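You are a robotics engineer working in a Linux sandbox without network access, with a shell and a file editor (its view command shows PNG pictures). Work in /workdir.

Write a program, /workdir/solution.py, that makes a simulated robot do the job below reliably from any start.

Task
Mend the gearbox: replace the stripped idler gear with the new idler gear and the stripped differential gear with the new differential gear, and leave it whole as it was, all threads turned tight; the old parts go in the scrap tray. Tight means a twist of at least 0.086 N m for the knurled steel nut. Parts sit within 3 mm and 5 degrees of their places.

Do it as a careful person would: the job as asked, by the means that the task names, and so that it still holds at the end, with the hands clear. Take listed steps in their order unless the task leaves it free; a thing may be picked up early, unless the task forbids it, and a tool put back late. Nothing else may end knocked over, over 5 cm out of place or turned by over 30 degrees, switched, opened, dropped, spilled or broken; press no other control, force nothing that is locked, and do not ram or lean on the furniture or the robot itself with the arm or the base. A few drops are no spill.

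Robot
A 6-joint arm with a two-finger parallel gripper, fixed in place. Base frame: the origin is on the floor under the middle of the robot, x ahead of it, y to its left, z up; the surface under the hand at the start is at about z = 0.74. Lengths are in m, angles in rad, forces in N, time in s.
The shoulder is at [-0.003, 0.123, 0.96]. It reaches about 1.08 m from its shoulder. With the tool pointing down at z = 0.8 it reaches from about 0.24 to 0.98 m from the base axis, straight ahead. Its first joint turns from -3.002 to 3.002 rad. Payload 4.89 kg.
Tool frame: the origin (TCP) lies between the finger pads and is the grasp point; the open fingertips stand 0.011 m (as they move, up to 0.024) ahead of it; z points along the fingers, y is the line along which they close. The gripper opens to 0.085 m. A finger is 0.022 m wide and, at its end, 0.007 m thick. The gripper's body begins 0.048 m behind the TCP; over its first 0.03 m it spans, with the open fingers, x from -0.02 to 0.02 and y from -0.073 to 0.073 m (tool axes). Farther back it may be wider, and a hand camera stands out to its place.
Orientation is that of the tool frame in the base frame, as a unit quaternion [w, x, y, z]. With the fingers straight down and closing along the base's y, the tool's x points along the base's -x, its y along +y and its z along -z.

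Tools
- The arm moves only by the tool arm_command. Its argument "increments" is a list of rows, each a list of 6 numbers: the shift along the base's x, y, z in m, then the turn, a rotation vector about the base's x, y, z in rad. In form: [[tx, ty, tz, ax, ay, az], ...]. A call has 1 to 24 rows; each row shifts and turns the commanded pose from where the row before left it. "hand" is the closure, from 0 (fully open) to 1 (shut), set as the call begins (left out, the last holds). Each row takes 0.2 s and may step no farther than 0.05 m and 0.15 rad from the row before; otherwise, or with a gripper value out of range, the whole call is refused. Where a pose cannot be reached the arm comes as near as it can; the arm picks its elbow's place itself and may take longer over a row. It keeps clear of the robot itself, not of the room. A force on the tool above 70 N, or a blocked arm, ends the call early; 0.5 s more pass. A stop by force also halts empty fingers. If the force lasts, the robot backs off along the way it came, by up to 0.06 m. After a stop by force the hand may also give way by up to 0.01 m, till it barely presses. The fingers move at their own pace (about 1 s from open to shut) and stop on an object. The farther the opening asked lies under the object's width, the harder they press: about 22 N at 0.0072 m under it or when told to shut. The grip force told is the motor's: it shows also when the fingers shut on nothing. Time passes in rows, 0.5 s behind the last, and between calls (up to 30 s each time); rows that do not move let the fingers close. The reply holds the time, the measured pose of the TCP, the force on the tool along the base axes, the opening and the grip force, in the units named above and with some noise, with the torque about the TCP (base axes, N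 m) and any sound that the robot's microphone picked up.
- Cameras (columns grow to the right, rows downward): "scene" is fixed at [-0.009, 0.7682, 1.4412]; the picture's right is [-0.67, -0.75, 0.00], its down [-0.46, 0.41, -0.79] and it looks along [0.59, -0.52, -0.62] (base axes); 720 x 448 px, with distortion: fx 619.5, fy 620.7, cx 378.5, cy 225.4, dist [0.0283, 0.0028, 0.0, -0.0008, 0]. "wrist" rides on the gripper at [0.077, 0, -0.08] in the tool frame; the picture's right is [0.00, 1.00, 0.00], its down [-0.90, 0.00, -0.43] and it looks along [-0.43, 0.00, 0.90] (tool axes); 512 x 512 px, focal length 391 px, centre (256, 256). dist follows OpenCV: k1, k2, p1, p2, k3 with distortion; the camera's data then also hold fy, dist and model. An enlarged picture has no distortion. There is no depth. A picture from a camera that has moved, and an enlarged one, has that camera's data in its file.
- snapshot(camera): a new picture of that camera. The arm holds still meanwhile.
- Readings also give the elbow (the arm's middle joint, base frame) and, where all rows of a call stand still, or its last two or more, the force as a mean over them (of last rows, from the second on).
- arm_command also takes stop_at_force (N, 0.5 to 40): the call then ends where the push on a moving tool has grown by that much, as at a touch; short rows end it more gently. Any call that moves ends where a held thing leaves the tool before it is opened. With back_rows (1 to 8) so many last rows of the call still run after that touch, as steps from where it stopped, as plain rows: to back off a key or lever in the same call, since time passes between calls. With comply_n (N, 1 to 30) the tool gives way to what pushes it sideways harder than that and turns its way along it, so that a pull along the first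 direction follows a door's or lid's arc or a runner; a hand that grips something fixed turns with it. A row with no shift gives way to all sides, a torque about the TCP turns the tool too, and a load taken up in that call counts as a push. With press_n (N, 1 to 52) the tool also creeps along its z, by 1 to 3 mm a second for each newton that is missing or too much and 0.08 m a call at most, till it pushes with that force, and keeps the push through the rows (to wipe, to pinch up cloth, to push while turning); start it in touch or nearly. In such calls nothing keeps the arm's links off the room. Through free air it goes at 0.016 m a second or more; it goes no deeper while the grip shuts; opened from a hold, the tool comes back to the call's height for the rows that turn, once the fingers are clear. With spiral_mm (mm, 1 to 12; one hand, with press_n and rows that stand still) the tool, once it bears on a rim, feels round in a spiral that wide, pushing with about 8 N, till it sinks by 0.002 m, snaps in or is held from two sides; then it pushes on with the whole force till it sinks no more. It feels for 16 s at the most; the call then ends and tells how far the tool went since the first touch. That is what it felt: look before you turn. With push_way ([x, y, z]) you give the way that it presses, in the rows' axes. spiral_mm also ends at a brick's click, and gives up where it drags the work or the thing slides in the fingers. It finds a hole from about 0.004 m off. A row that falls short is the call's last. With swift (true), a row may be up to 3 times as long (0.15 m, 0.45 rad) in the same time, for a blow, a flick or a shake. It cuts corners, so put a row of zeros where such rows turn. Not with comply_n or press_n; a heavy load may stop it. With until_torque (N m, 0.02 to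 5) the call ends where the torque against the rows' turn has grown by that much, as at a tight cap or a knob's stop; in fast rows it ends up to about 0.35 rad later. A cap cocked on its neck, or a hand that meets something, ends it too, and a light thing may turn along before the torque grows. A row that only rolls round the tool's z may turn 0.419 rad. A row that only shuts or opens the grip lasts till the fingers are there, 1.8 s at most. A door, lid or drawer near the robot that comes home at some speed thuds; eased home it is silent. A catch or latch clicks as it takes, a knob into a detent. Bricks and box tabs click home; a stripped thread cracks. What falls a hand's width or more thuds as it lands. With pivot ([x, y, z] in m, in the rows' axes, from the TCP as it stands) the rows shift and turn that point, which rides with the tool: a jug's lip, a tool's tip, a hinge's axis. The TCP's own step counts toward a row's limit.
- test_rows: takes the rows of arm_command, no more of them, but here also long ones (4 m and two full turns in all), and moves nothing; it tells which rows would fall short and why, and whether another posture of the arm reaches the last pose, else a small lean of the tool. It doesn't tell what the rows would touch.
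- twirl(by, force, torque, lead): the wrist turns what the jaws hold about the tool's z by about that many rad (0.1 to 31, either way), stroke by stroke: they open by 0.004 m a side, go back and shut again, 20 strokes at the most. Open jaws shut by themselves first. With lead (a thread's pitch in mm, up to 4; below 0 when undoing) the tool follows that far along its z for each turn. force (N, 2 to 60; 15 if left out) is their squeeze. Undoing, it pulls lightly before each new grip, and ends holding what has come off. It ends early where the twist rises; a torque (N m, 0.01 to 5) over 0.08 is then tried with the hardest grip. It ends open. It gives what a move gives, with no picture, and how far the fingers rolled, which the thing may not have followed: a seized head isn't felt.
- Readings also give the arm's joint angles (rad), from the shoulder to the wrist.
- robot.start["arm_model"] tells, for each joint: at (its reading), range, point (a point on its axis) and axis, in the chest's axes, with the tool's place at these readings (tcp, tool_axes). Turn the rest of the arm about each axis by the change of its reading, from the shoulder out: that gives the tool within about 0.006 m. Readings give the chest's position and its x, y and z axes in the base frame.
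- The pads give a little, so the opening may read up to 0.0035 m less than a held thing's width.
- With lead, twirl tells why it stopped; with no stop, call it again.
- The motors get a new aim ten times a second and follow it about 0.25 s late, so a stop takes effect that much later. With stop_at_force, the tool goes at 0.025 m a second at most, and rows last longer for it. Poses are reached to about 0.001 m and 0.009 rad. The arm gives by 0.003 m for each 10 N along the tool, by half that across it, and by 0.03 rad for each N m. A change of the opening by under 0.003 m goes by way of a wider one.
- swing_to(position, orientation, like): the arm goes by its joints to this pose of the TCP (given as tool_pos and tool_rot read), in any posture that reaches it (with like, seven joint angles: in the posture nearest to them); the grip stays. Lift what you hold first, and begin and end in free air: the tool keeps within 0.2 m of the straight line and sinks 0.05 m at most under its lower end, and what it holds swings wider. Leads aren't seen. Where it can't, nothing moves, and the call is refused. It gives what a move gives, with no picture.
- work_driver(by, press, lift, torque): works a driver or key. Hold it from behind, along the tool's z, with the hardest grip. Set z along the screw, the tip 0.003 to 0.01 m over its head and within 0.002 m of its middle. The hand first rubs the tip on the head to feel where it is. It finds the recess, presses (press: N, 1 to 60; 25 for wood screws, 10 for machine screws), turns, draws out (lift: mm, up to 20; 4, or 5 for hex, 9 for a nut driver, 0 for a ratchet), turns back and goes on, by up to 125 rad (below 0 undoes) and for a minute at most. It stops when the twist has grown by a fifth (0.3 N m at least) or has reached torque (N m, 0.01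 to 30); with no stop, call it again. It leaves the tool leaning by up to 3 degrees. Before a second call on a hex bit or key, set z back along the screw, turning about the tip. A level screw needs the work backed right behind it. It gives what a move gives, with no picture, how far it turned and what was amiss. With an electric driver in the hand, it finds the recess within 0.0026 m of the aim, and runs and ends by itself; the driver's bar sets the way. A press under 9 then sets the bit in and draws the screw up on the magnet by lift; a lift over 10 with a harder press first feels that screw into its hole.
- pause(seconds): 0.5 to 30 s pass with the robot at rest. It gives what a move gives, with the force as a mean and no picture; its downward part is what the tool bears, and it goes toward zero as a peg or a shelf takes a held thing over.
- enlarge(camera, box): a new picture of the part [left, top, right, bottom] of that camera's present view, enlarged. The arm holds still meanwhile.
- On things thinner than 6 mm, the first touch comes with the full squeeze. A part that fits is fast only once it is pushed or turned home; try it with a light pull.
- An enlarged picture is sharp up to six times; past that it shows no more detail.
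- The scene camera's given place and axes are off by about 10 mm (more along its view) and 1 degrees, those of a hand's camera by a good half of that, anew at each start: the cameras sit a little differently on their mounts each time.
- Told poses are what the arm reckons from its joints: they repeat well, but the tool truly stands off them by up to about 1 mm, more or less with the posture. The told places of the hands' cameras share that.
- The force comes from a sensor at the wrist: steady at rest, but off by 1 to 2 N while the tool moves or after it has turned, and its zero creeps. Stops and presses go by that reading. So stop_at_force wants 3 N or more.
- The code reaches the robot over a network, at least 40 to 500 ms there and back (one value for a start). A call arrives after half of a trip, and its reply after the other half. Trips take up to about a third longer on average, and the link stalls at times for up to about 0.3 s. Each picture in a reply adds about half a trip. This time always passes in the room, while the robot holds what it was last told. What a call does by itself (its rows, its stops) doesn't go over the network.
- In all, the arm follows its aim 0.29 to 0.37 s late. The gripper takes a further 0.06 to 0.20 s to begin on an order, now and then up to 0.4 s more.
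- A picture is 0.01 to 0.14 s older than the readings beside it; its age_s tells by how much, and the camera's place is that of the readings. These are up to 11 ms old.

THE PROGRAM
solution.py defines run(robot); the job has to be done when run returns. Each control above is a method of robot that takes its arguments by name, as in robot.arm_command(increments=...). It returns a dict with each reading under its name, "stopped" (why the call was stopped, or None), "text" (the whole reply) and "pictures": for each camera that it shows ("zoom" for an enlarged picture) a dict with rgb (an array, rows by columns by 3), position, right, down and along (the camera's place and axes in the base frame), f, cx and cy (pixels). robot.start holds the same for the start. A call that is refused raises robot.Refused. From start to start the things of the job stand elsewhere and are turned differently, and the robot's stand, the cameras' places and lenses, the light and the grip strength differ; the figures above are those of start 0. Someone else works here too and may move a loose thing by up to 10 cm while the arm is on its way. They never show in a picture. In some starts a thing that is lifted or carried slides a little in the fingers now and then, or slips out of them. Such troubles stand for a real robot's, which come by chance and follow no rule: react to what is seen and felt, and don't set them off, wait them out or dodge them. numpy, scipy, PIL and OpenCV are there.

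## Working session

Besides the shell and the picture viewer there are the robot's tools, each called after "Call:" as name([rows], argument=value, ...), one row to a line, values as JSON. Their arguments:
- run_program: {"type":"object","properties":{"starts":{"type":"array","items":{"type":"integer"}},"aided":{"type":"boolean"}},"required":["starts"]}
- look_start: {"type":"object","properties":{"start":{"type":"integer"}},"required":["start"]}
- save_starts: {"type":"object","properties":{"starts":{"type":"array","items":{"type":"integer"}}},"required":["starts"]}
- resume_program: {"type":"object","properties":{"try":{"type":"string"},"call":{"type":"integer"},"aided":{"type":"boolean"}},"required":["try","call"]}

Start 0 reads:
clock: 0.0
tool_pos: [0.3553, 0.3004, 1.0339]
tool_rot: [0.001, 0.0, 1.0, -0.001]
contact_force: [0.0, 0.0, 0.0]
ft_torque: [0.0, 0.0, 0.0]
finger_gap: 0.0853
grip_force: 0.1
joint angles: [0.471, -0.187, 0.0, 2.021, 1.834, 1.574, 0.471]
elbow: [-0.0141, -0.0301, 1.3779]
chest position: [0.0001, -0.0, 0.9599]
chest axes: [[1.0, 0.0, 0.0], [0.0, 1.0, 0.0], [0.0, 0.0, 1.0]]
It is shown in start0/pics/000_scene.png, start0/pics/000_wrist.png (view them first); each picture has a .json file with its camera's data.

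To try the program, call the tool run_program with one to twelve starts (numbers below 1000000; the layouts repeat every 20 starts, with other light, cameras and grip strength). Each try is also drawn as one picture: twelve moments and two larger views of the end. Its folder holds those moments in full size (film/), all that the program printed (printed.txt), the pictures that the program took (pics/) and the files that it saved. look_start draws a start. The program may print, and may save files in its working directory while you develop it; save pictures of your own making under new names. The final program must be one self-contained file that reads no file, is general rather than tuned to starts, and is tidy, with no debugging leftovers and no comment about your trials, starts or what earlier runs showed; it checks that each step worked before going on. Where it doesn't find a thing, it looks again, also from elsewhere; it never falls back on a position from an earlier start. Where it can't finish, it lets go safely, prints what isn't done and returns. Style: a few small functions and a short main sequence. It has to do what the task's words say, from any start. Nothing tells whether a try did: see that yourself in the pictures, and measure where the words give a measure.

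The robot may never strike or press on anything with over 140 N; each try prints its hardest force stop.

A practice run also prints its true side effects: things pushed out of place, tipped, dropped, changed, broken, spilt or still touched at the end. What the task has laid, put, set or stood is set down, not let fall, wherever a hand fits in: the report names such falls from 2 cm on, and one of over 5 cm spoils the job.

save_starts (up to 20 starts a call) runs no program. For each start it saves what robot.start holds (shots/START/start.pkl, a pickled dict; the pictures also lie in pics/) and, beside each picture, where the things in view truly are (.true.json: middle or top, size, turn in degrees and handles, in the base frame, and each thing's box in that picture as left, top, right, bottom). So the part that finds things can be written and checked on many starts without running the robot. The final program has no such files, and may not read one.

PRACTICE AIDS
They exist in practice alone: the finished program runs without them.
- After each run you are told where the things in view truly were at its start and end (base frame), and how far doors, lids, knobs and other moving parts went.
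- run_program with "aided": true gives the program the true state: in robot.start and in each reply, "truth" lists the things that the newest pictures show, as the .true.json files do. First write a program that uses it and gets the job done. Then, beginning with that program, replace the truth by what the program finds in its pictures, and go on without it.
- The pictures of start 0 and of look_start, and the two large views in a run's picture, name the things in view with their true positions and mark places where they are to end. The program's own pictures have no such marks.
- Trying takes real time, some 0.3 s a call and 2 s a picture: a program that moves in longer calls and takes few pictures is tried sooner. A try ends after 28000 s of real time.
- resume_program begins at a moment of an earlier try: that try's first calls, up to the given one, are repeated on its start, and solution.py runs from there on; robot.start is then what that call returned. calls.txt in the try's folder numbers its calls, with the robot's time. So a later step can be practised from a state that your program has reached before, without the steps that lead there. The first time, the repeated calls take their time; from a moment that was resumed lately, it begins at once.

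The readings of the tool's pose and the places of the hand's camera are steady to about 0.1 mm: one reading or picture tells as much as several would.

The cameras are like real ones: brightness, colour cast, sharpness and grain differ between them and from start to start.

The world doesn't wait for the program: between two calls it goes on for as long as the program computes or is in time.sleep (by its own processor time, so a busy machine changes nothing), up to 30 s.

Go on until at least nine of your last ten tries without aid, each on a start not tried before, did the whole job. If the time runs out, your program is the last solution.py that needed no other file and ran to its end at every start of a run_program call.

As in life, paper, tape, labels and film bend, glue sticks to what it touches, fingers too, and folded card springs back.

```bash
cd /workdir; ls -laR . | head -50; cat start0/pics/*.json; nproc; free -g; python3 -c "import cv2, scipy, numpy; print(cv2.__version__, scipy.__version__, numpy.__version__)"; python3 --version; pip list 2>/dev/null
```

```text
.:
total 16
drwxr-xr-x  4 agent agent 4096 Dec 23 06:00 .
drwxr-xr-x 22 root  root  4096 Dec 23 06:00 ..
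drwxr-xr-x  2 agent agent 4096 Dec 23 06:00 pics
drwxr-xr-x  3 agent agent 4096 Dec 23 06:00 start0

./pics:
total 8
drwxr-xr-x 2 agent agent 4096 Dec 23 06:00 .
drwxr-xr-x 4 agent agent 4096 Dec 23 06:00 ..

./start0:
total 12
drwxr-xr-x 3 agent agent 4096 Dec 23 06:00 .
drwxr-xr-x 4 agent agent 4096 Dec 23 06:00 ..
drwxr-xr-x 2 agent agent 4096 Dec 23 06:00 pics

./start0/pics:
total 804
drwxr-xr-x 2 agent agent   4096 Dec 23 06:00 .
drwxr-xr-x 3 agent agent   4096 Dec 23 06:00 ..
-rw-r--r-- 1 agent agent    273 Jan  1  1970 000_scene.json
-rw-r--r-- 1 agent agent 453630 Jan  1  1970 000_scene.png
-rw-r--r-- 1 agent agent    194 Jan  1  1970 000_wrist.json
-rw-r--r-- 1 agent agent 348691 Jan  1  1970 000_wrist.png
{"position": [-0.009, 0.7682, 1.4412], "right": [-0.6666, -0.7454, 0.0], "down": [-0.4614, 0.4126, -0.7854], "along": [0.5854, -0.5235, -0.619], "f": 619.5, "cx": 378.5, "cy": 225.4, "fy": 620.7, "dist": [0.0283, 0.0028, 0.0, -0.0008, 0], "model": "radial", "age_s": 0.031}{"position": [0.2778, 0.3006, 1.114], "right": [-0.0008, 1.0, -0.0029], "down": [0.902, 0.0019, 0.4317], "along": [0.4317, -0.0022, -0.902], "f": 391.3, "cx": 256.0, "cy": 256.0, "age_s": 0.048}2
               total        used        free      shared  buff/cache   available
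Mem:               3           0           3           0           0           3
Swap:              0           0           0
4.12.0 1.16.1 2.3.5
Python 3.13.15
```

View /workdir/start0/pics/000_scene.png

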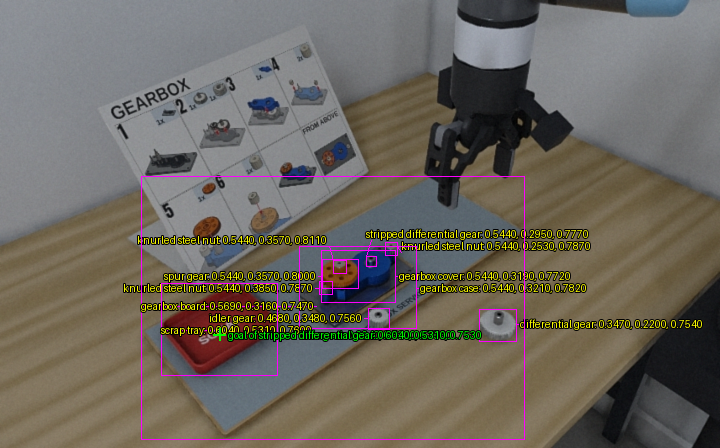

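View /workdir/start0/pics/000_wrist.png

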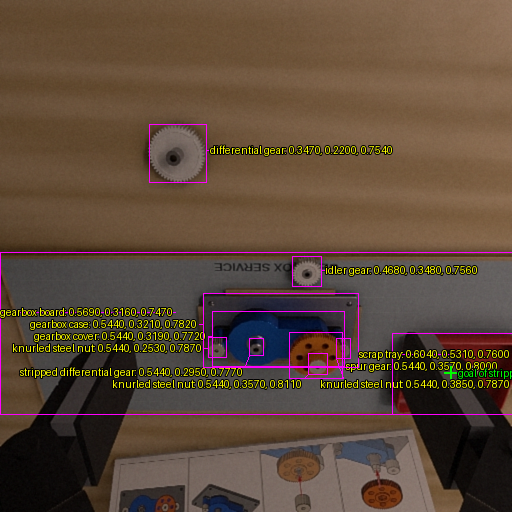

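Call:
save_starts(starts=[0,1,2,3,4,5,6,7,8,9,10,11,12,13,14,15,16,17,18,19])

```text
shots/0: start.pkl, pics/000_scene.true.json, pics/000_wrist.true.json
shots/1: start.pkl, pics/000_scene.true.json, pics/000_wrist.true.json
shots/2: start.pkl, pics/000_scene.true.json, pics/000_wrist.true.json
shots/3: start.pkl, pics/000_scene.true.json, pics/000_wrist.true.json
shots/4: start.pkl, pics/000_scene.true.json, pics/000_wrist.true.json
shots/5: start.pkl, pics/000_scene.true.json, pics/000_wrist.true.json
shots/6: start.pkl, pics/000_scene.true.json, pics/000_wrist.true.json
shots/7: start.pkl, pics/000_scene.true.json, pics/000_wrist.true.json
shots/8: start.pkl, pics/000_scene.true.json, pics/000_wrist.true.json
shots/9: start.pkl, pics/000_scene.true.json, pics/000_wrist.true.json
shots/10: start.pkl, pics/000_scene.true.json, pics/000_wrist.true.json
shots/11: start.pkl, pics/000_scene.true.json, pics/000_wrist.true.json
shots/12: start.pkl, pics/000_scene.true.json, pics/000_wrist.true.json
shots/13: start.pkl, pics/000_scene.true.json, pics/000_wrist.true.json
shots/14: start.pkl, pics/000_scene.true.json, pics/000_wrist.true.json
shots/15: start.pkl, pics/000_scene.true.json, pics/000_wrist.true.json
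shots/16: start.pkl, pics/000_scene.true.json, pics/000_wrist.true.json
shots/17: start.pkl, pics/000_scene.true.json, pics/000_wrist.true.json
shots/18: start.pkl, pics/000_scene.true.json, pics/000_wrist.true.json
shots/19: start.pkl, pics/000_scene.true.json, pics/000_wrist.true.json
```

```bash
cd /workdir; ls -R shots/0; cat shots/0/pics/000_scene.true.json; echo; cat shots/0/pics/000_wrist.true.json; python3 -c "
import pickle
s=pickle.load(open('shots/0/start.pkl','rb'))
for k,v in s.items():
    if k=='pictures':
        for c,p in v.items(): print(c,{a:(b if a!='rgb' else b.shape) for a,b in p.items()})
    else: print(k,':',v)
"
```

```text
shots/0:
pics
start.pkl

shots/0/pics:
000_scene.json
000_scene.png
000_scene.true.json
000_wrist.json
000_wrist.png
000_wrist.true.json
{"time_s": 0.0, "things": [{"name": "idler gear", "centre": [0.468, 0.348, 0.756], "size": [0.027, 0.027, 0.014], "yaw": -77.0, "tilt": 0, "foot_top_z": [0.749, 0.763], "box": [368, 308, 389, 329]}, {"name": "differential gear", "centre": [0.347, 0.22, 0.754], "size": [0.049, 0.049, 0.028], "yaw": -14.0, "tilt": 0, "foot_top_z": [0.74, 0.768], "box": [479, 309, 516, 341]}, {"name": "gearbox cover", "centre": [0.544, 0.319, 0.772], "size": [0.146, 0.061, 0.018], "yaw": -90.0, "tilt": 0, "foot_top_z": [0.763, 0.781], "box": [321, 250, 395, 302]}, {"name": "spur gear", "centre": [0.544, 0.357, 0.8], "size": [0.053, 0.053, 0.01], "yaw": -90.0, "tilt": 0, "foot_top_z": [0.795, 0.805], "box": [322, 259, 358, 288]}, {"name": "knurled steel nut", "centre": [0.544, 0.385, 0.787], "size": [0.018, 0.018, 0.012], "yaw": -90.0, "tilt": 0, "foot_top_z": [0.781, 0.793], "box": [319, 281, 332, 294]}, {"name": "knurled steel nut", "centre": [0.544, 0.253, 0.787], "size": [0.018, 0.018, 0.012], "yaw": -90.0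, "tilt": 0, "foot_top_z": [0.781, 0.793], "box": [385, 242, 397, 255]}, {"name": "knurled steel nut", "centre": [0.544, 0.357, 0.811], "size": [0.018, 0.018, 0.012], "yaw": -90.0, "tilt": 0, "foot_top_z": [0.805, 0.817], "box": [333, 260, 346, 273]}, {"name": "stripped differential gear", "centre": [0.544, 0.295, 0.777], "size": [0.049, 0.049, 0.028], "yaw": -90.0, "tilt": 0, "foot_top_z": [0.763, 0.791], "box": [366, 256, 376, 266]}, {"name": "scrap", "top": [0.604, 0.531, 0.753], "size": [0.124, 0.104], "yaw": -90.0}, {"name": "gearbox case", "centre": [0.544, 0.321, 0.782], "size": [0.17, 0.09, 0.067], "yaw": -90.0, "tilt": 0, "foot_top_z": [0.749, 0.816], "box": [299, 246, 416, 328]}, {"name": "gearbox board", "centre": [0.569, 0.316, 0.747], "size": [0.6, 0.23, 0.014], "yaw": -90.0, "tilt": 0, "foot_top_z": [0.74, 0.754], "box": [141, 176, 524, 439]}, {"name": "scrap tray", "centre": [0.604, 0.531, 0.76], "size": [0.13, 0.11, 0.022], "yaw": -90.0, "tilt": 0, "foot_top_z": [0.749, 0.771], "box": [161, 283, 277, 375]}]}
{"time_s": 0.0, "things": [{"name": "idler gear", "centre": [0.468, 0.348, 0.756], "size": [0.027, 0.027, 0.014], "yaw": -77.0, "tilt": 0, "foot_top_z": [0.749, 0.763], "box": [292, 256, 321, 286]}, {"name": "differential gear", "centre": [0.347, 0.22, 0.754], "size": [0.049, 0.049, 0.028], "yaw": -14.0, "tilt": 0, "foot_top_z": [0.74, 0.768], "box": [149, 124, 206, 182]}, {"name": "gearbox cover", "centre": [0.544, 0.319, 0.772], "size": [0.146, 0.061, 0.018], "yaw": -90.0, "tilt": 0, "foot_top_z": [0.763, 0.781], "box": [212, 311, 344, 366]}, {"name": "spur gear", "centre": [0.544, 0.357, 0.8], "size": [0.053, 0.053, 0.01], "yaw": -90.0, "tilt": 0, "foot_top_z": [0.795, 0.805], "box": [289, 332, 342, 378]}, {"name": "knurled steel nut", "centre": [0.544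, 0.385, 0.787], "size": [0.018, 0.018, 0.012], "yaw": -90.0, "tilt": 0, "foot_top_z": [0.781, 0.793], "box": [336, 338, 350, 358]}, {"name": "knurled steel nut", "centre": [0.544, 0.253, 0.787], "size": [0.018, 0.018, 0.012], "yaw": -90.0, "tilt": 0, "foot_top_z": [0.781, 0.793], "box": [208, 337, 226, 357]}, {"name": "knurled steel nut", "centre": [0.544, 0.357, 0.811], "size": [0.018, 0.018, 0.012], "yaw": -90.0, "tilt": 0, "foot_top_z": [0.805, 0.817], "box": [308, 353, 327, 374]}, {"name": "stripped differential gear", "centre": [0.544, 0.295, 0.777], "size": [0.049, 0.049, 0.028], "yaw": -90.0, "tilt": 0, "foot_top_z": [0.763, 0.791], "box": [249, 338, 263, 355]}, {"name": "scrap", "top": [0.604, 0.531, 0.753], "size": [0.124, 0.104], "yaw": -90.0}, {"name": "gearbox case", "centre": [0.544, 0.321, 0.782], "size": [0.17, 0.09, 0.067], "yaw": -90.0, "tilt": 0, "foot_top_z": [0.749, 0.816], "box": [203, 293, 358, 367]}, {"name": "gearbox board", "centre": [0.569, 0.316, 0.747], "size": [0.6, 0.23, 0.014], "yaw": -90.0, "tilt": 0, "foot_top_z": [0.74, 0.754], "box": [0, 252, 512, 414]}, {"name": "scrap tray", "centre": [0.604, 0.531, 0.76], "size": [0.13, 0.11, 0.022], "yaw": -90.0, "tilt": 0, "foot_top_z": [0.749, 0.771], "box": [392, 333, 512, 414]}]}stopped : None
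text : clock: 0.0
tool_pos: [0.3553, 0.3004, 1.0339]
tool_rot: [0.001, 0.0, 1.0, -0.001]
contact_force: [0.0, 0.0, 0.0]
ft_torque: [0.0, 0.0, 0.0]
finger_gap: 0.0853
grip_force: 0.1
joint angles: [0.471, -0.187, 0.0, 2.021, 1.834, 1.574, 0.471]
elbow: [-0.0141, -0.0301, 1.3779]
chest position: [0.0001, -0.0, 0.9599]
chest axes: [[1.0, 0.0, 0.0], [0.0, 1.0, 0.0], [0.0, 0.0, 1.0]]
clock : 0.0
tool_pos : [0.3553, 0.3004, 1.0339]
tool_rot : [0.001, 0.0, 1.0, -0.001]
contact_force : [0.0, 0.0, 0.0]
ft_torque : [0.0, 0.0, 0.0]
finger_gap : 0.0853
grip_force : 0.1
joint angles : [0.471, -0.187, 0.0, 2.021, 1.834, 1.574, 0.471]
elbow : [-0.0141, -0.0301, 1.3779]
chest position : [0.0001, -0.0, 0.9599]
chest axes : [[1.0, 0.0, 0.0], [0.0, 1.0, 0.0], [0.0, 0.0, 1.0]]
scene {'position': array([-0.009 ,  0.7682,  1.4412]), 'right': array([-0.6666, -0.7454,  0.    ]), 'down': array([-0.4614,  0.4126, -0.7854]), 'along': array([ 0.5854, -0.5235, -0.619 ]), 'f': 619.5, 'cx': 378.5, 'cy': 225.4, 'fy': 620.7, 'dist': array([ 0.0283,  0.0028,  0.    , -0.0008,  0.    ]), 'model': 'radial', 'age_s': 0.031, 'rgb': (448, 720, 3)}
wrist {'position': array([0.2778, 0.3006, 1.114 ]), 'right': array([-8.0e-04,  1.0e+00, -2.9e-03]), 'down': array([0.902 , 0.0019, 0.4317]), 'along': array([ 0.4317, -0.0022, -0.902 ]), 'f': 391.3, 'cx': 256.0, 'cy': 256.0, 'age_s': 0.048, 'rgb': (512, 512, 3)}
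arm_model : {'at': [0.47194, -0.18762, 0.0, 2.02039, 1.83347, 1.57359, 0.47194], 'range': [[-2.96706, 2.96706], [-1.65806, 1.95477], [0.0, 0.0], [0.03491, 2.86234], [-1.15192, 4.76475], [-2.96706, 2.96706], [-3.05433, 3.05433]], 'point': [[0.06, 0.0, 0.0], [-0.0027, 0.1229, 0.0], [-0.0027, 0.1229, 0.0], [-0.0138, -0.0298, 0.4175], [0.3235, 0.1423, 0.316], [0.2657, 0.2555, 0.316], [0.355, 0.3007, 0.2161]], 'axis': [[0.0, 0.0, 1.0], [-0.4546, 0.8907, 0.0], [0.0, 0.0, 0.0], [-0.4546, 0.8907, 0.0], [0.4546, -0.8907, 0.0], [-0.8907, -0.4546, -0.0007], [0.0019, -0.0023, -1.0]], 'slides': [False, False, False, False, False, False, False], 'tcp': [0.3553, 0.3004, 0.074], 'tool_axes': [[-1.0, 0.0, -0.0019], [0.0, 1.0, -0.0023], [0.0019, -0.0023, -1.0]]}
```

```bash
cd /workdir; cat > show_truth.py <<'E'
import json,pickle,sys
for i in range(20):
    s=pickle.load(open(f'shots/{i}/start.pkl','rb'))
    T={}
    for c in('scene','wrist'):
        for t in json.load(open(f'shots/{i}/pics/000_{c}.true.json'))['things']:
            T[(t['name'],tuple(t.get('centre',t.get('top'))))]=t
    print('==',i,s['tool_pos'],s['tool_rot'],s['pictures']['scene']['position'], s['joint angles'],s['chest position'])
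    for (n,c),t in sorted(T.items()):
        print('   ',n,c,t['size'],t['yaw'],t.get('foot_top_z'))
E
python3 show_truth.py | head -300
python3 - <<'E'
import cv2,numpy as np,pickle
for c,n in (('scene',3),('wrist',4)):
    ims=[pickle.load(open(f'/workdir/shots/{i}/start.pkl','rb'))['pictures'][c]['rgb'][...,::-1].copy() for i in range(20)]
    print([im.shape for im in ims])
E
```

```text
== 0 [0.3553, 0.3004, 1.0339] [0.001, 0.0, 1.0, -0.001] [-0.009   0.7682  1.4412] [0.471, -0.187, 0.0, 2.021, 1.834, 1.574, 0.471] [0.0001, -0.0, 0.9599]
    differential gear (0.347, 0.22, 0.754) [0.049, 0.049, 0.028] -14.0 [0.74, 0.768]
    gearbox board (0.569, 0.316, 0.747) [0.6, 0.23, 0.014] -90.0 [0.74, 0.754]
    gearbox case (0.544, 0.321, 0.782) [0.17, 0.09, 0.067] -90.0 [0.749, 0.816]
    gearbox cover (0.544, 0.319, 0.772) [0.146, 0.061, 0.018] -90.0 [0.763, 0.781]
    idler gear (0.468, 0.348, 0.756) [0.027, 0.027, 0.014] -77.0 [0.749, 0.763]
    knurled steel nut (0.544, 0.253, 0.787) [0.018, 0.018, 0.012] -90.0 [0.781, 0.793]
    knurled steel nut (0.544, 0.357, 0.811) [0.018, 0.018, 0.012] -90.0 [0.805, 0.817]
    knurled steel nut (0.544, 0.385, 0.787) [0.018, 0.018, 0.012] -90.0 [0.781, 0.793]
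    scrap (0.604, 0.531, 0.753) [0.124, 0.104] -90.0 None
    scrap tray (0.604, 0.531, 0.76) [0.13, 0.11, 0.022] -90.0 [0.749, 0.771]
    spur gear (0.544, 0.357, 0.8) [0.053, 0.053, 0.01] -90.0 [0.795, 0.805]
    stripped differential gear (0.544, 0.295, 0.777) [0.049, 0.049, 0.028] -90.0 [0.763, 0.791]
== 1 [0.2232, 0.5334, 1.0715] [0.0, 0.0, 1.0, 0.0] [0.2441 0.8837 1.4586] [1.031, 0.131, 0.0, 1.613, 1.744, 1.571, 1.031] [-0.0, 0.0, 0.96]
    differential gear (0.387, 0.136, 0.754) [0.049, 0.049, 0.028] -177.0 [0.74, 0.768]
    gearbox cover (0.544, 0.269, 0.772) [0.146, 0.061, 0.018] -90.0 [0.763, 0.781]
    idler gear (0.393, 0.277, 0.747) [0.027, 0.027, 0.014] -156.0 [0.74, 0.754]
    knurled steel nut (0.544, 0.203, 0.787) [0.018, 0.018, 0.012] -90.0 [0.781, 0.793]
    knurled steel nut (0.544, 0.307, 0.811) [0.018, 0.018, 0.012] -90.0 [0.805, 0.817]
    knurled steel nut (0.544, 0.335, 0.787) [0.018, 0.018, 0.012] -90.0 [0.781, 0.793]
    scrap (0.604, 0.481, 0.753) [0.124, 0.104] -90.0 None
    spur gear (0.544, 0.307, 0.8) [0.053, 0.053, 0.01] -90.0 [0.795, 0.805]
    stripped differential gear (0.544, 0.245, 0.777) [0.049, 0.049, 0.028] -90.0 [0.763, 0.791]
== 2 [0.5687, 0.2145, 1.0398] [-0.001, 0.0, 1.0, 0.0] [0.14   0.9114 1.4429] [0.154, 0.133, 0.0, 1.693, 1.826, 1.571, 0.155] [-0.0, 0.0, 0.96]
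    differential gear (0.554, 0.048, 0.759) [0.049, 0.049, 0.028] 65.0 [0.738, 0.78]
    gearbox board (0.569, 0.366, 0.747) [0.6, 0.23, 0.014] -90.0 [0.74, 0.754]
    gearbox case (0.544, 0.371, 0.782) [0.17, 0.09, 0.067] -90.0 [0.749, 0.816]
    gearbox cover (0.544, 0.369, 0.772) [0.146, 0.061, 0.018] -90.0 [0.763, 0.781]
    gearbox leaflet (0.829, 0.473, 0.873) [0.42, 0.193, 0.265] -89.0 [0.74, 1.005]
    idler gear (0.477, 0.253, 0.756) [0.027, 0.027, 0.014] -30.0 [0.749, 0.763]
    knurled steel nut (0.544, 0.303, 0.787) [0.018, 0.018, 0.012] -90.0 [0.781, 0.793]
    knurled steel nut (0.544, 0.407, 0.811) [0.018, 0.018, 0.012] -90.0 [0.805, 0.817]
    knurled steel nut (0.544, 0.435, 0.787) [0.018, 0.018, 0.012] -90.0 [0.781, 0.793]
    scrap (0.604, 0.581, 0.753) [0.124, 0.104] -90.0 None
    spur gear (0.544, 0.407, 0.8) [0.053, 0.053, 0.01] -90.0 [0.795, 0.805]
    stripped differential gear (0.544, 0.345, 0.777) [0.049, 0.049, 0.028] -90.0 [0.763, 0.791]
== 3 [0.5118, -0.3768, 1.0351] [0.0, 0.0, 1.0, 0.0] [ 0.8664 -0.3548  1.4851] [-0.925, 0.222, 0.0, 1.6, 1.822, 1.571, -0.923] [-0.0001, 0.0002, 0.96]
    differential gear (0.054, -0.535, 0.76) [0.049, 0.049, 0.028] -97.0 [0.739, 0.781]
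    gearbox board (0.366, -0.619, 0.747) [0.6, 0.23, 0.014] -180.0 [0.74, 0.754]
    gearbox case (0.371, -0.594, 0.782) [0.17, 0.09, 0.067] 180.0 [0.749, 0.816]
    gearbox cover (0.369, -0.594, 0.772) [0.146, 0.061, 0.018] 180.0 [0.763, 0.781]
    idler gear (0.298, -0.688, 0.756) [0.027, 0.027, 0.014] 63.0 [0.749, 0.763]
    knurled steel nut (0.303, -0.594, 0.787) [0.018, 0.018, 0.012] 180.0 [0.781, 0.793]
    knurled steel nut (0.407, -0.594, 0.811) [0.018, 0.018, 0.012] 180.0 [0.805, 0.817]
    knurled steel nut (0.435, -0.594, 0.787) [0.018, 0.018, 0.012] 180.0 [0.781, 0.793]
    scrap (0.581, -0.654, 0.753) [0.124, 0.104] -180.0 None
    scrap tray (0.581, -0.654, 0.76) [0.13, 0.11, 0.022] -180.0 [0.749, 0.771]
    spur gear (0.407, -0.594, 0.8) [0.053, 0.053, 0.01] -180.0 [0.795, 0.805]
    stripped differential gear (0.345, -0.594, 0.777) [0.049, 0.049, 0.028] -180.0 [0.763, 0.791]
== 4 [0.0206, 0.5843, 1.0953] [-0.001, 0.001, 1.0, 0.0] [-0.4318  0.7143  1.5058] [1.407, 0.19, 0.0, 1.482, 1.672, 1.569, 1.408] [0.0, -0.0001, 0.9599]
    differential gear (0.274, 0.501, 0.763) [0.049, 0.049, 0.028] -36.0 [0.749, 0.777]
    gearbox board (0.179, 0.696, 0.747) [0.6, 0.23, 0.014] -45.0 [0.74, 0.754]
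    gearbox case (0.158, 0.682, 0.782) [0.17, 0.09, 0.067] -45.0 [0.749, 0.816]
    gearbox cover (0.159, 0.681, 0.772) [0.146, 0.061, 0.018] -45.0 [0.763, 0.781]
    idler gear (0.351, 0.544, 0.756) [0.027, 0.027, 0.014] 90.0 [0.749, 0.763]
    knurled steel nut (0.112, 0.728, 0.787) [0.018, 0.018, 0.012] -45.0 [0.781, 0.793]
    knurled steel nut (0.132, 0.708, 0.811) [0.018, 0.018, 0.012] -45.0 [0.805, 0.817]
    knurled steel nut (0.206, 0.634, 0.787) [0.018, 0.018, 0.012] -45.0 [0.781, 0.793]
    scrap (0.052, 0.873, 0.753) [0.124, 0.104] -45.0 None
    scrap tray (0.052, 0.873, 0.76) [0.13, 0.11, 0.022] -45.0 [0.749, 0.771]
    spur gear (0.132, 0.708, 0.8) [0.053, 0.053, 0.01] -45.0 [0.795, 0.805]
    stripped differential gear (0.176, 0.664, 0.777) [0.049, 0.049, 0.028] -45.0 [0.763, 0.791]
== 5 [0.3236, -0.3294, 1.0636] [0.0, 0.0, 1.0, -0.001] [0.857  0.1903 1.5017] [-1.218, -0.204, 0.0, 1.955, 1.752, 1.571, -1.22] [0.0001, 0.0001, 0.96]
    differential gear (0.445, -0.418, 0.763) [0.049, 0.049, 0.028] -78.0 [0.749, 0.777]
    gearbox cover (0.681, -0.301, 0.772) [0.146, 0.061, 0.018] -135.0 [0.763, 0.781]
    idler gear (0.467, -0.543, 0.747) [0.027, 0.027, 0.014] 70.0 [0.74, 0.754]
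    knurled steel nut (0.634, -0.347, 0.787) [0.018, 0.018, 0.012] -135.0 [0.781, 0.793]
    knurled steel nut (0.708, -0.274, 0.811) [0.018, 0.018, 0.012] -135.0 [0.805, 0.817]
    knurled steel nut (0.728, -0.254, 0.787) [0.018, 0.018, 0.012] -135.0 [0.781, 0.793]
    scrap (0.873, -0.193, 0.753) [0.124, 0.104] -135.0 None
    spur gear (0.708, -0.274, 0.8) [0.053, 0.053, 0.01] -135.0 [0.795, 0.805]
    stripped differential gear (0.664, -0.318, 0.777) [0.049, 0.049, 0.028] -135.0 [0.763, 0.791]
== 6 [0.3895, 0.2871, 1.0623] [0.0, -0.001, 1.0, 0.0] [ 0.3383 -0.1365  1.5579] [0.405, -0.162, 0.0, 1.927, 1.763, 1.571, 0.403] [0.0001, 0.0001, 0.96]
    differential gear (0.397, 0.08, 0.754) [0.049, 0.049, 0.028] 53.0 [0.74, 0.768]
    gearbox board (0.619, 0.166, 0.747) [0.6, 0.23, 0.014] -90.0 [0.74, 0.754]
    gearbox case (0.594, 0.171, 0.782) [0.17, 0.09, 0.067] -90.0 [0.749, 0.816]
    gearbox cover (0.594, 0.169, 0.772) [0.146, 0.061, 0.018] -90.0 [0.763, 0.781]
    idler gear (0.674, 0.164, 0.756) [0.027, 0.027, 0.014] -95.0 [0.749, 0.763]
    knurled steel nut (0.594, 0.103, 0.787) [0.018, 0.018, 0.012] -90.0 [0.781, 0.793]
    knurled steel nut (0.594, 0.207, 0.811) [0.018, 0.018, 0.012] -90.0 [0.805, 0.817]
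    knurled steel nut (0.594, 0.235, 0.787) [0.018, 0.018, 0.012] -90.0 [0.781, 0.793]
    scrap (0.654, 0.381, 0.753) [0.124, 0.104] -90.0 None
    scrap tray (0.654, 0.381, 0.76) [0.13, 0.11, 0.022] -90.0 [0.749, 0.771]
    spur gear (0.594, 0.207, 0.8) [0.053, 0.053, 0.01] -90.0 [0.795, 0.805]
    stripped differential gear (0.594, 0.145, 0.777) [0.049, 0.049, 0.028] -90.0 [0.763, 0.791]
== 7 [0.2766, -0.4829, 1.0163] [0.0, 0.001, 1.0, 0.0] [ 0.7184 -0.3794  1.5636] [-1.405, 0.094, 0.0, 1.799, 1.894, 1.571, -1.403] [-0.0, 0.0, 0.9601]
    differential gear (0.048, -0.558, 0.763) [0.049, 0.049, 0.028] 135.0 [0.749, 0.777]
    gearbox board (0.316, -0.619, 0.747) [0.6, 0.23, 0.014] -180.0 [0.74, 0.754]
    gearbox case (0.321, -0.594, 0.782) [0.17, 0.09, 0.067] 180.0 [0.749, 0.816]
    gearbox cover (0.319, -0.594, 0.772) [0.146, 0.061, 0.018] 180.0 [0.763, 0.781]
    gearbox leaflet (0.343, -0.88, 0.873) [0.42, 0.193, 0.265] 178.0 [0.74, 1.005]
    idler gear (0.147, -0.669, 0.756) [0.027, 0.027, 0.014] 89.0 [0.749, 0.763]
    knurled steel nut (0.253, -0.594, 0.787) [0.018, 0.018, 0.012] 180.0 [0.781, 0.793]
    knurled steel nut (0.357, -0.594, 0.811) [0.018, 0.018, 0.012] 180.0 [0.805, 0.817]
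    knurled steel nut (0.385, -0.594, 0.787) [0.018, 0.018, 0.012] 180.0 [0.781, 0.793]
    scrap (0.531, -0.654, 0.753) [0.124, 0.104] -180.0 None
    scrap tray (0.531, -0.654, 0.76) [0.13, 0.11, 0.022] -180.0 [0.749, 0.771]
    spur gear (0.357, -0.594, 0.8) [0.053, 0.053, 0.01] -180.0 [0.795, 0.805]
    stripped differential gear (0.295, -0.594, 0.777) [0.049, 0.049, 0.028] -180.0 [0.763, 0.791]
== 8 [0.0454, -0.4486, 1.0574] [0.0, 0.0, 1.0, -0.001] [ 0.8537 -0.2655  1.4379] [-1.906, -0.131, 0.0, 1.913, 1.784, 1.571, -1.908] [0.0002, 0.0, 0.9603]
    differential gear (0.026, -0.649, 0.763) [0.049, 0.049, 0.028] 75.0 [0.749, 0.777]
    gearbox cover (0.319, -0.644, 0.772) [0.146, 0.061, 0.018] 180.0 [0.763, 0.781]
    idler gear (0.333, -0.545, 0.752) [0.027, 0.027, 0.014] -169.0 [0.739, 0.766]
    knurled steel nut (0.253, -0.644, 0.787) [0.018, 0.018, 0.012] 180.0 [0.781, 0.793]
    knurled steel nut (0.357, -0.644, 0.811) [0.018, 0.018, 0.012] 180.0 [0.805, 0.817]
    knurled steel nut (0.385, -0.644, 0.787) [0.018, 0.018, 0.012] 180.0 [0.781, 0.793]
    scrap (0.531, -0.704, 0.753) [0.124, 0.104] -180.0 None
    spur gear (0.357, -0.644, 0.8) [0.053, 0.053, 0.01] -180.0 [0.795, 0.805]
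    stripped differential gear (0.295, -0.644, 0.777) [0.049, 0.049, 0.028] -180.0 [0.763, 0.791]
== 9 [0.5784, 0.0278, 1.053] [0.0, -0.001, 1.0, -0.001] [0.1391 0.8687 1.3845] [-0.206, 0.047, 0.0, 1.754, 1.801, 1.573, -0.208] [0.0001, -0.0, 0.9598]
    differential gear (0.414, 0.398, 0.754) [0.049, 0.049, 0.028] 168.0 [0.74, 0.768]
    gearbox board (0.569, 0.316, 0.747) [0.6, 0.23, 0.014] -90.0 [0.74, 0.754]
    gearbox case (0.544, 0.321, 0.782) [0.17, 0.09, 0.067] -90.0 [0.749, 0.816]
    gearbox cover (0.544, 0.319, 0.772) [0.146, 0.061, 0.018] -90.0 [0.763, 0.781]
    idler gear (0.629, 0.32, 0.756) [0.027, 0.027, 0.014] 101.0 [0.749, 0.763]
    knurled steel nut (0.544, 0.253, 0.787) [0.018, 0.018, 0.012] -90.0 [0.781, 0.793]
    knurled steel nut (0.544, 0.357, 0.811) [0.018, 0.018, 0.012] -90.0 [0.805, 0.817]
    knurled steel nut (0.544, 0.385, 0.787) [0.018, 0.018, 0.012] -90.0 [0.781, 0.793]
    scrap (0.604, 0.531, 0.753) [0.124, 0.104] -90.0 None
    spur gear (0.544, 0.357, 0.8) [0.053, 0.053, 0.01] -90.0 [0.795, 0.805]
    stripped differential gear (0.544, 0.295, 0.777) [0.049, 0.049, 0.028] -90.0 [0.763, 0.791]
== 10 [-0.0403, 0.4571, 1.0988] [0.0, 0.0, 1.0, 0.001] [-0.4275  0.6446  1.4579] [1.496, -0.098, 0.0, 1.777, 1.679, 1.571, 1.496] [-0.0, -0.0, 0.9601]
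    differential gear (0.281, 0.485, 0.76) [0.049, 0.049, 0.028] 48.0 [0.74, 0.781]
    gearbox cover (0.23, 0.681, 0.772) [0.146, 0.061, 0.018] -45.0 [0.763, 0.781]
    idler gear (0.382, 0.628, 0.756) [0.027, 0.027, 0.014] -165.0 [0.749, 0.763]
    knurled steel nut (0.183, 0.728, 0.787) [0.018, 0.018, 0.012] -45.0 [0.781, 0.793]
    knurled steel nut (0.203, 0.708, 0.811) [0.018, 0.018, 0.012] -45.0 [0.805, 0.817]
    knurled steel nut (0.276, 0.634, 0.787) [0.018, 0.018, 0.012] -45.0 [0.781, 0.793]
    scrap (0.122, 0.873, 0.753) [0.124, 0.104] -45.0 None
    spur gear (0.203, 0.708, 0.8) [0.053, 0.053, 0.01] -45.0 [0.795, 0.805]
    stripped differential gear (0.247, 0.664, 0.777) [0.049, 0.049, 0.028] -45.0 [0.763, 0.791]
== 11 [0.5641, -0.2845, 1.0038] [0.0, 0.0, 1.0, 0.0] [ 0.8867 -0.1889  1.386 ] [-0.747, 0.22, 0.0, 1.686, 1.906, 1.571, -0.747] [0.0, -0.0, 0.9598]
    differential gear (-0.05, -0.594, 0.763) [0.049, 0.049, 0.028] -176.0 [0.749, 0.777]
    gearbox cover (0.219, -0.644, 0.772) [0.146, 0.061, 0.018] 180.0 [0.763, 0.781]
    idler gear (0.221, -0.741, 0.756) [0.027, 0.027, 0.014] -23.0 [0.749, 0.763]
    knurled steel nut (0.153, -0.644, 0.787) [0.018, 0.018, 0.012] 180.0 [0.781, 0.793]
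    knurled steel nut (0.257, -0.644, 0.811) [0.018, 0.018, 0.012] 180.0 [0.805, 0.817]
    knurled steel nut (0.285, -0.644, 0.787) [0.018, 0.018, 0.012] 180.0 [0.781, 0.793]
    scrap (0.431, -0.704, 0.753) [0.124, 0.104] -180.0 None
    spur gear (0.257, -0.644, 0.8) [0.053, 0.053, 0.01] -180.0 [0.795, 0.805]
    stripped differential gear (0.195, -0.644, 0.777) [0.049, 0.049, 0.028] -180.0 [0.763, 0.791]
== 12 [0.5586, -0.0462, 1.058] [0.0, 0.0, 1.0, 0.0] [0.211  0.6295 1.4256] [-0.363, 0.0, 0.0, 1.789, 1.789, 1.571, -0.363] [0.0002, -0.0, 0.96]
    differential gear (0.713, -0.026, 0.763) [0.049, 0.049, 0.028] 136.0 [0.749, 0.777]
    gearbox board (0.669, 0.116, 0.747) [0.6, 0.23, 0.014] -90.0 [0.74, 0.754]
    gearbox case (0.644, 0.121, 0.782) [0.17, 0.09, 0.067] -90.0 [0.749, 0.816]
    gearbox cover (0.644, 0.119, 0.772) [0.146, 0.061, 0.018] -90.0 [0.763, 0.781]
    idler gear (0.665, -0.151, 0.756) [0.027, 0.027, 0.014] -23.0 [0.749, 0.763]
    knurled steel nut (0.644, 0.053, 0.787) [0.018, 0.018, 0.012] -90.0 [0.781, 0.793]
    knurled steel nut (0.644, 0.157, 0.811) [0.018, 0.018, 0.012] -90.0 [0.805, 0.817]
    knurled steel nut (0.644, 0.185, 0.787) [0.018, 0.018, 0.012] -90.0 [0.781, 0.793]
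    scrap (0.704, 0.331, 0.753) [0.124, 0.104] -90.0 None
    spur gear (0.644, 0.157, 0.8) [0.053, 0.053, 0.01] -90.0 [0.795, 0.805]
    stripped differential gear (0.644, 0.095, 0.777) [0.049, 0.049, 0.028] -90.0 [0.763, 0.791]
== 13 [0.6491, 0.0841, 1.0683] [0.001, 0.0, 1.0, 0.0] [0.7865 0.0253 1.749 ] [-0.086, 0.22, 0.0, 1.515, 1.737, 1.571, -0.086] [-0.0001, -0.0002, 0.9602]
    differential gear (0.048, -0.627, 0.763) [0.049, 0.049, 0.028] 112.0 [0.749, 0.777]
    gearbox cover (0.319, -0.644, 0.772) [0.146, 0.061, 0.018] 180.0 [0.763, 0.781]
    idler gear (0.209, -0.722, 0.756) [0.027, 0.027, 0.014] -97.0 [0.749, 0.763]
    knurled steel nut (0.253, -0.644, 0.787) [0.018, 0.018, 0.012] 180.0 [0.781, 0.793]
    knurled steel nut (0.357, -0.644, 0.811) [0.018, 0.018, 0.012] 180.0 [0.805, 0.817]
    knurled steel nut (0.385, -0.644, 0.787) [0.018, 0.018, 0.012] 180.0 [0.781, 0.793]
    scrap (0.531, -0.704, 0.753) [0.124, 0.104] -180.0 None
    spur gear (0.357, -0.644, 0.8) [0.053, 0.053, 0.01] -180.0 [0.795, 0.805]
    stripped differential gear (0.295, -0.644, 0.777) [0.049, 0.049, 0.028] -180.0 [0.763, 0.791]
== 14 [0.547, 0.1217, 1.0041] [0.0, 0.0, 1.0, 0.0] [0.1683 0.7442 1.5034] [-0.026, 0.04, 0.0, 1.892, 1.932, 1.571, -0.026] [0.0002, 0.0, 0.96]
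    differential gear (0.661, 0.063, 0.763) [0.049, 0.049, 0.028] -11.0 [0.749, 0.777]
    gearbox board (0.619, 0.266, 0.747) [0.6, 0.23, 0.014] -90.0 [0.74, 0.754]
    gearbox case (0.594, 0.271, 0.782) [0.17, 0.09, 0.067] -90.0 [0.749, 0.816]
    gearbox cover (0.594, 0.269, 0.772) [0.146, 0.061, 0.018] -90.0 [0.763, 0.781]
    idler gear (0.521, 0.018, 0.756) [0.027, 0.027, 0.014] 39.0 [0.749, 0.763]
    knurled steel nut (0.594, 0.203, 0.787) [0.018, 0.018, 0.012] -90.0 [0.781, 0.793]
    knurled steel nut (0.594, 0.307, 0.811) [0.018, 0.018, 0.012] -90.0 [0.805, 0.817]
    knurled steel nut (0.594, 0.335, 0.787) [0.018, 0.018, 0.012] -90.0 [0.781, 0.793]
    scrap (0.654, 0.481, 0.753) [0.124, 0.104] -90.0 None
    spur gear (0.594, 0.307, 0.8) [0.053, 0.053, 0.01] -90.0 [0.795, 0.805]
    stripped differential gear (0.594, 0.245, 0.777) [0.049, 0.049, 0.028] -90.0 [0.763, 0.791]
== 15 [-0.3248, 0.5177, 1.0101] [0.0, -0.001, 1.0, 0.001] [-0.6505  0.6534  1.3761] [2.0, 0.368, 0.0, 1.473, 1.843, 1.571, 1.998] [0.0, -0.0, 0.96]
    differential gear (0.055, 0.585, 0.754) [0.049, 0.049, 0.028] 42.0 [0.74, 0.768]
    gearbox cover (0.159, 0.681, 0.772) [0.146, 0.061, 0.018] -45.0 [0.763, 0.781]
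    idler gear (0.372, 0.554, 0.756) [0.027, 0.027, 0.014] 131.0 [0.749, 0.763]
    knurled steel nut (0.112, 0.728, 0.787) [0.018, 0.018, 0.012] -45.0 [0.781, 0.793]
    knurled steel nut (0.132, 0.708, 0.811) [0.018, 0.018, 0.012] -45.0 [0.805, 0.817]
    knurled steel nut (0.206, 0.634, 0.787) [0.018, 0.018, 0.012] -45.0 [0.781, 0.793]
    scrap (0.052, 0.873, 0.753) [0.124, 0.104] -45.0 None
    spur gear (0.132, 0.708, 0.8) [0.053, 0.053, 0.01] -45.0 [0.795, 0.805]
    stripped differential gear (0.176, 0.664, 0.777) [0.049, 0.049, 0.028] -45.0 [0.763, 0.791]
== 16 [0.2302, 0.4222, 0.9957] [0.0, 0.002, 1.0, 0.001] [-0.3042  0.7786  1.5821] [0.888, -0.068, 0.0, 2.021, 1.953, 1.569, 0.892] [-0.0002, -0.0002, 0.96]
    differential gear (0.35, 0.592, 0.763) [0.049, 0.049, 0.028] 42.0 [0.749, 0.777]
    gearbox board (0.25, 0.696, 0.747) [0.6, 0.23, 0.014] -45.0 [0.74, 0.754]
    gearbox case (0.228, 0.682, 0.782) [0.17, 0.09, 0.067] -45.0 [0.749, 0.816]
    gearbox cover (0.23, 0.681, 0.772) [0.146, 0.061, 0.018] -45.0 [0.763, 0.781]
    idler gear (0.354, 0.445, 0.756) [0.027, 0.027, 0.014] -1.0 [0.749, 0.763]
    knurled steel nut (0.183, 0.728, 0.787) [0.018, 0.018, 0.012] -45.0 [0.781, 0.793]
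    knurled steel nut (0.203, 0.708, 0.811) [0.018, 0.018, 0.012] -45.0 [0.805, 0.817]
    knurled steel nut (0.276, 0.634, 0.787) [0.018, 0.018, 0.012] -45.0 [0.781, 0.793]
    scrap (0.122, 0.873, 0.753) [0.124, 0.104] -45.0 None
    spur gear (0.203, 0.708, 0.8) [0.053, 0.053, 0.01] -45.0 [0.795, 0.805]
    stripped differential gear (0.247, 0.664, 0.777) [0.049, 0.049, 0.028] -45.0 [0.763, 0.791]
== 17 [0.5208, 0.3116, 1.0932] [0.0, 0.0, 1.0, 0.002] [0.1452 0.7395 1.4792] [0.351, 0.119, 0.0, 1.573, 1.693, 1.567, 0.351] [-0.0001, 0.0, 0.9601]
    differential gear (0.421, 0.241, 0.754) [0.049, 0.049, 0.028] -92.0 [0.74, 0.768]
    gearbox board (0.569, 0.266, 0.747) [0.6, 0.23, 0.014] -90.0 [0.74, 0.754]
    gearbox case (0.544, 0.271, 0.782) [0.17, 0.09, 0.067] -90.0 [0.749, 0.816]
    gearbox cover (0.544, 0.269, 0.772) [0.146, 0.061, 0.018] -90.0 [0.763, 0.781]
    gearbox leaflet (0.817, 0.272, 0.873) [0.42, 0.193, 0.265] -85.0 [0.74, 1.005]
    idler gear (0.559, 0.147, 0.756) [0.027, 0.027, 0.014] 110.0 [0.749, 0.763]
    knurled steel nut (0.544, 0.203, 0.787) [0.018, 0.018, 0.012] -90.0 [0.781, 0.793]
    knurled steel nut (0.544, 0.307, 0.811) [0.018, 0.018, 0.012] -90.0 [0.805, 0.817]
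    knurled steel nut (0.544, 0.335, 0.787) [0.018, 0.018, 0.012] -90.0 [0.781, 0.793]
    scrap (0.604, 0.481, 0.753) [0.124, 0.104] -90.0 None
    scrap tray (0.604, 0.481, 0.76) [0.13, 0.11, 0.022] -90.0 [0.749, 0.771]
    spur gear (0.544, 0.307, 0.8) [0.053, 0.053, 0.01] -90.0 [0.795, 0.805]
    stripped differential gear (0.544, 0.245, 0.777) [0.049, 0.049, 0.028] -90.0 [0.763, 0.791]
== 18 [0.276, -0.538, 1.0266] [0.0, 0.0, 1.0, 0.0] [ 0.981  -0.4339  1.4532] [-1.422, 0.206, 0.0, 1.642, 1.848, 1.571, -1.422] [0.0001, 0.0001, 0.9601]
    differential gear (0.251, -0.548, 0.762) [0.049, 0.049, 0.028] 147.0 [0.737, 0.787]
    gearbox board (0.366, -0.669, 0.747) [0.6, 0.23, 0.014] -180.0 [0.74, 0.754]
    gearbox case (0.371, -0.644, 0.782) [0.17, 0.09, 0.067] 180.0 [0.749, 0.816]
    gearbox cover (0.369, -0.644, 0.772) [0.146, 0.061, 0.018] 180.0 [0.763, 0.781]
    idler gear (0.447, -0.569, 0.756) [0.027, 0.027, 0.014] 72.0 [0.749, 0.763]
    knurled steel nut (0.303, -0.644, 0.787) [0.018, 0.018, 0.012] 180.0 [0.781, 0.793]
    knurled steel nut (0.407, -0.644, 0.811) [0.018, 0.018, 0.012] 180.0 [0.805, 0.817]
    knurled steel nut (0.435, -0.644, 0.787) [0.018, 0.018, 0.012] 180.0 [0.781, 0.793]
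    scrap (0.581, -0.704, 0.753) [0.124, 0.104] -180.0 None
    scrap tray (0.581, -0.704, 0.76) [0.13, 0.11, 0.022] -180.0 [0.749, 0.771]
    spur gear (0.407, -0.644, 0.8) [0.053, 0.053, 0.01] -180.0 [0.795, 0.805]
    stripped differential gear (0.345, -0.644, 0.777) [0.049, 0.049, 0.028] -180.0 [0.763, 0.791]
== 19 [0.4168, -0.2993, 0.9933] [0.0, 0.0, 1.0, 0.0] [ 0.6657 -0.3045  1.5485] [-0.99, -0.038, 0.0, 2.0, 1.962, 1.571, -0.99] [0.0, -0.0001, 0.9601]
    differential gear (0.035, -0.648, 0.763) [0.049, 0.049, 0.028] -49.0 [0.749, 0.777]
    gearbox board (0.266, -0.619, 0.747) [0.6, 0.23, 0.014] -180.0 [0.74, 0.754]
    gearbox case (0.271, -0.594, 0.782) [0.17, 0.09, 0.067] 180.0 [0.749, 0.816]
    gearbox cover (0.269, -0.594, 0.772) [0.146, 0.061, 0.018] 180.0 [0.763, 0.781]
    idler gear (0.387, -0.665, 0.756) [0.027, 0.027, 0.014] -78.0 [0.749, 0.763]
    knurled steel nut (0.203, -0.594, 0.787) [0.018, 0.018, 0.012] 180.0 [0.781, 0.793]
    knurled steel nut (0.307, -0.594, 0.811) [0.018, 0.018, 0.012] 180.0 [0.805, 0.817]
    knurled steel nut (0.335, -0.594, 0.787) [0.018, 0.018, 0.012] 180.0 [0.781, 0.793]
    scrap (0.481, -0.654, 0.753) [0.124, 0.104] -180.0 None
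    scrap tray (0.481, -0.654, 0.76) [0.13, 0.11, 0.022] -180.0 [0.749, 0.771]
    spur gear (0.307, -0.594, 0.8) [0.053, 0.053, 0.01] -180.0 [0.795, 0.805]
    stripped differential gear (0.245, -0.594, 0.777) [0.049, 0.049, 0.028] -180.0 [0.763, 0.791]
[(448, 720, 3), (448, 720, 3), (448, 720, 3), (448, 720, 3), (448, 720, 3), (448, 720, 3), (448, 720, 3), (448, 720, 3), (448, 720, 3), (448, 720, 3), (448, 720, 3), (448, 720, 3), (448, 720, 3), (448, 720, 3), (448, 720, 3), (448, 720, 3), (448, 720, 3), (448, 720, 3), (448, 720, 3), (448, 720, 3)]
[(512, 512, 3), (512, 512, 3), (512, 512, 3), (512, 512, 3), (512, 512, 3), (512, 512, 3), (512, 512, 3), (512, 512, 3), (512, 512, 3), (512, 512, 3), (512, 512, 3), (512, 512, 3), (512, 512, 3), (512, 512, 3), (512, 512, 3), (512, 512, 3), (512, 512, 3), (512, 512, 3), (512, 512, 3), (512, 512, 3)]
```

```bash
cd /workdir; mkdir -p v; python3 - <<'E'
import cv2,numpy as np,pickle
ims=[pickle.load(open(f'/workdir/shots/{i}/start.pkl','rb'))['pictures']['scene']['rgb'][...,::-1].copy() for i in range(20)]
for i,im in enumerate(ims): cv2.putText(im,str(i),(10,30),0,1,(0,255,255),2)
ims.append(np.zeros_like(ims[0]))
for k in range(0,20,9):
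    L=(ims+[ims[-1]]*9)[k:k+9]
    cv2.imwrite(f'v/scenes{k}.jpg',np.vstack([np.hstack(L[r*3:r*3+3]) for r in range(3)]),[1,92])
ims=[pickle.load(open(f'/workdir/shots/{i}/start.pkl','rb'))['pictures']['wrist']['rgb'][...,::-1].copy() for i in range(20)]
for i,im in enumerate(ims): cv2.putText(im,str(i),(10,30),0,1,(0,255,255),2)
cv2.imwrite('v/wrists.jpg',cv2.resize(np.vstack([np.hstack(ims[r*5:r*5+5]) for r in range(4)]),None,fx=.75,fy=.75,interpolation=cv2.INTER_AREA),[1,92])
E
```

```text
(no output)
```

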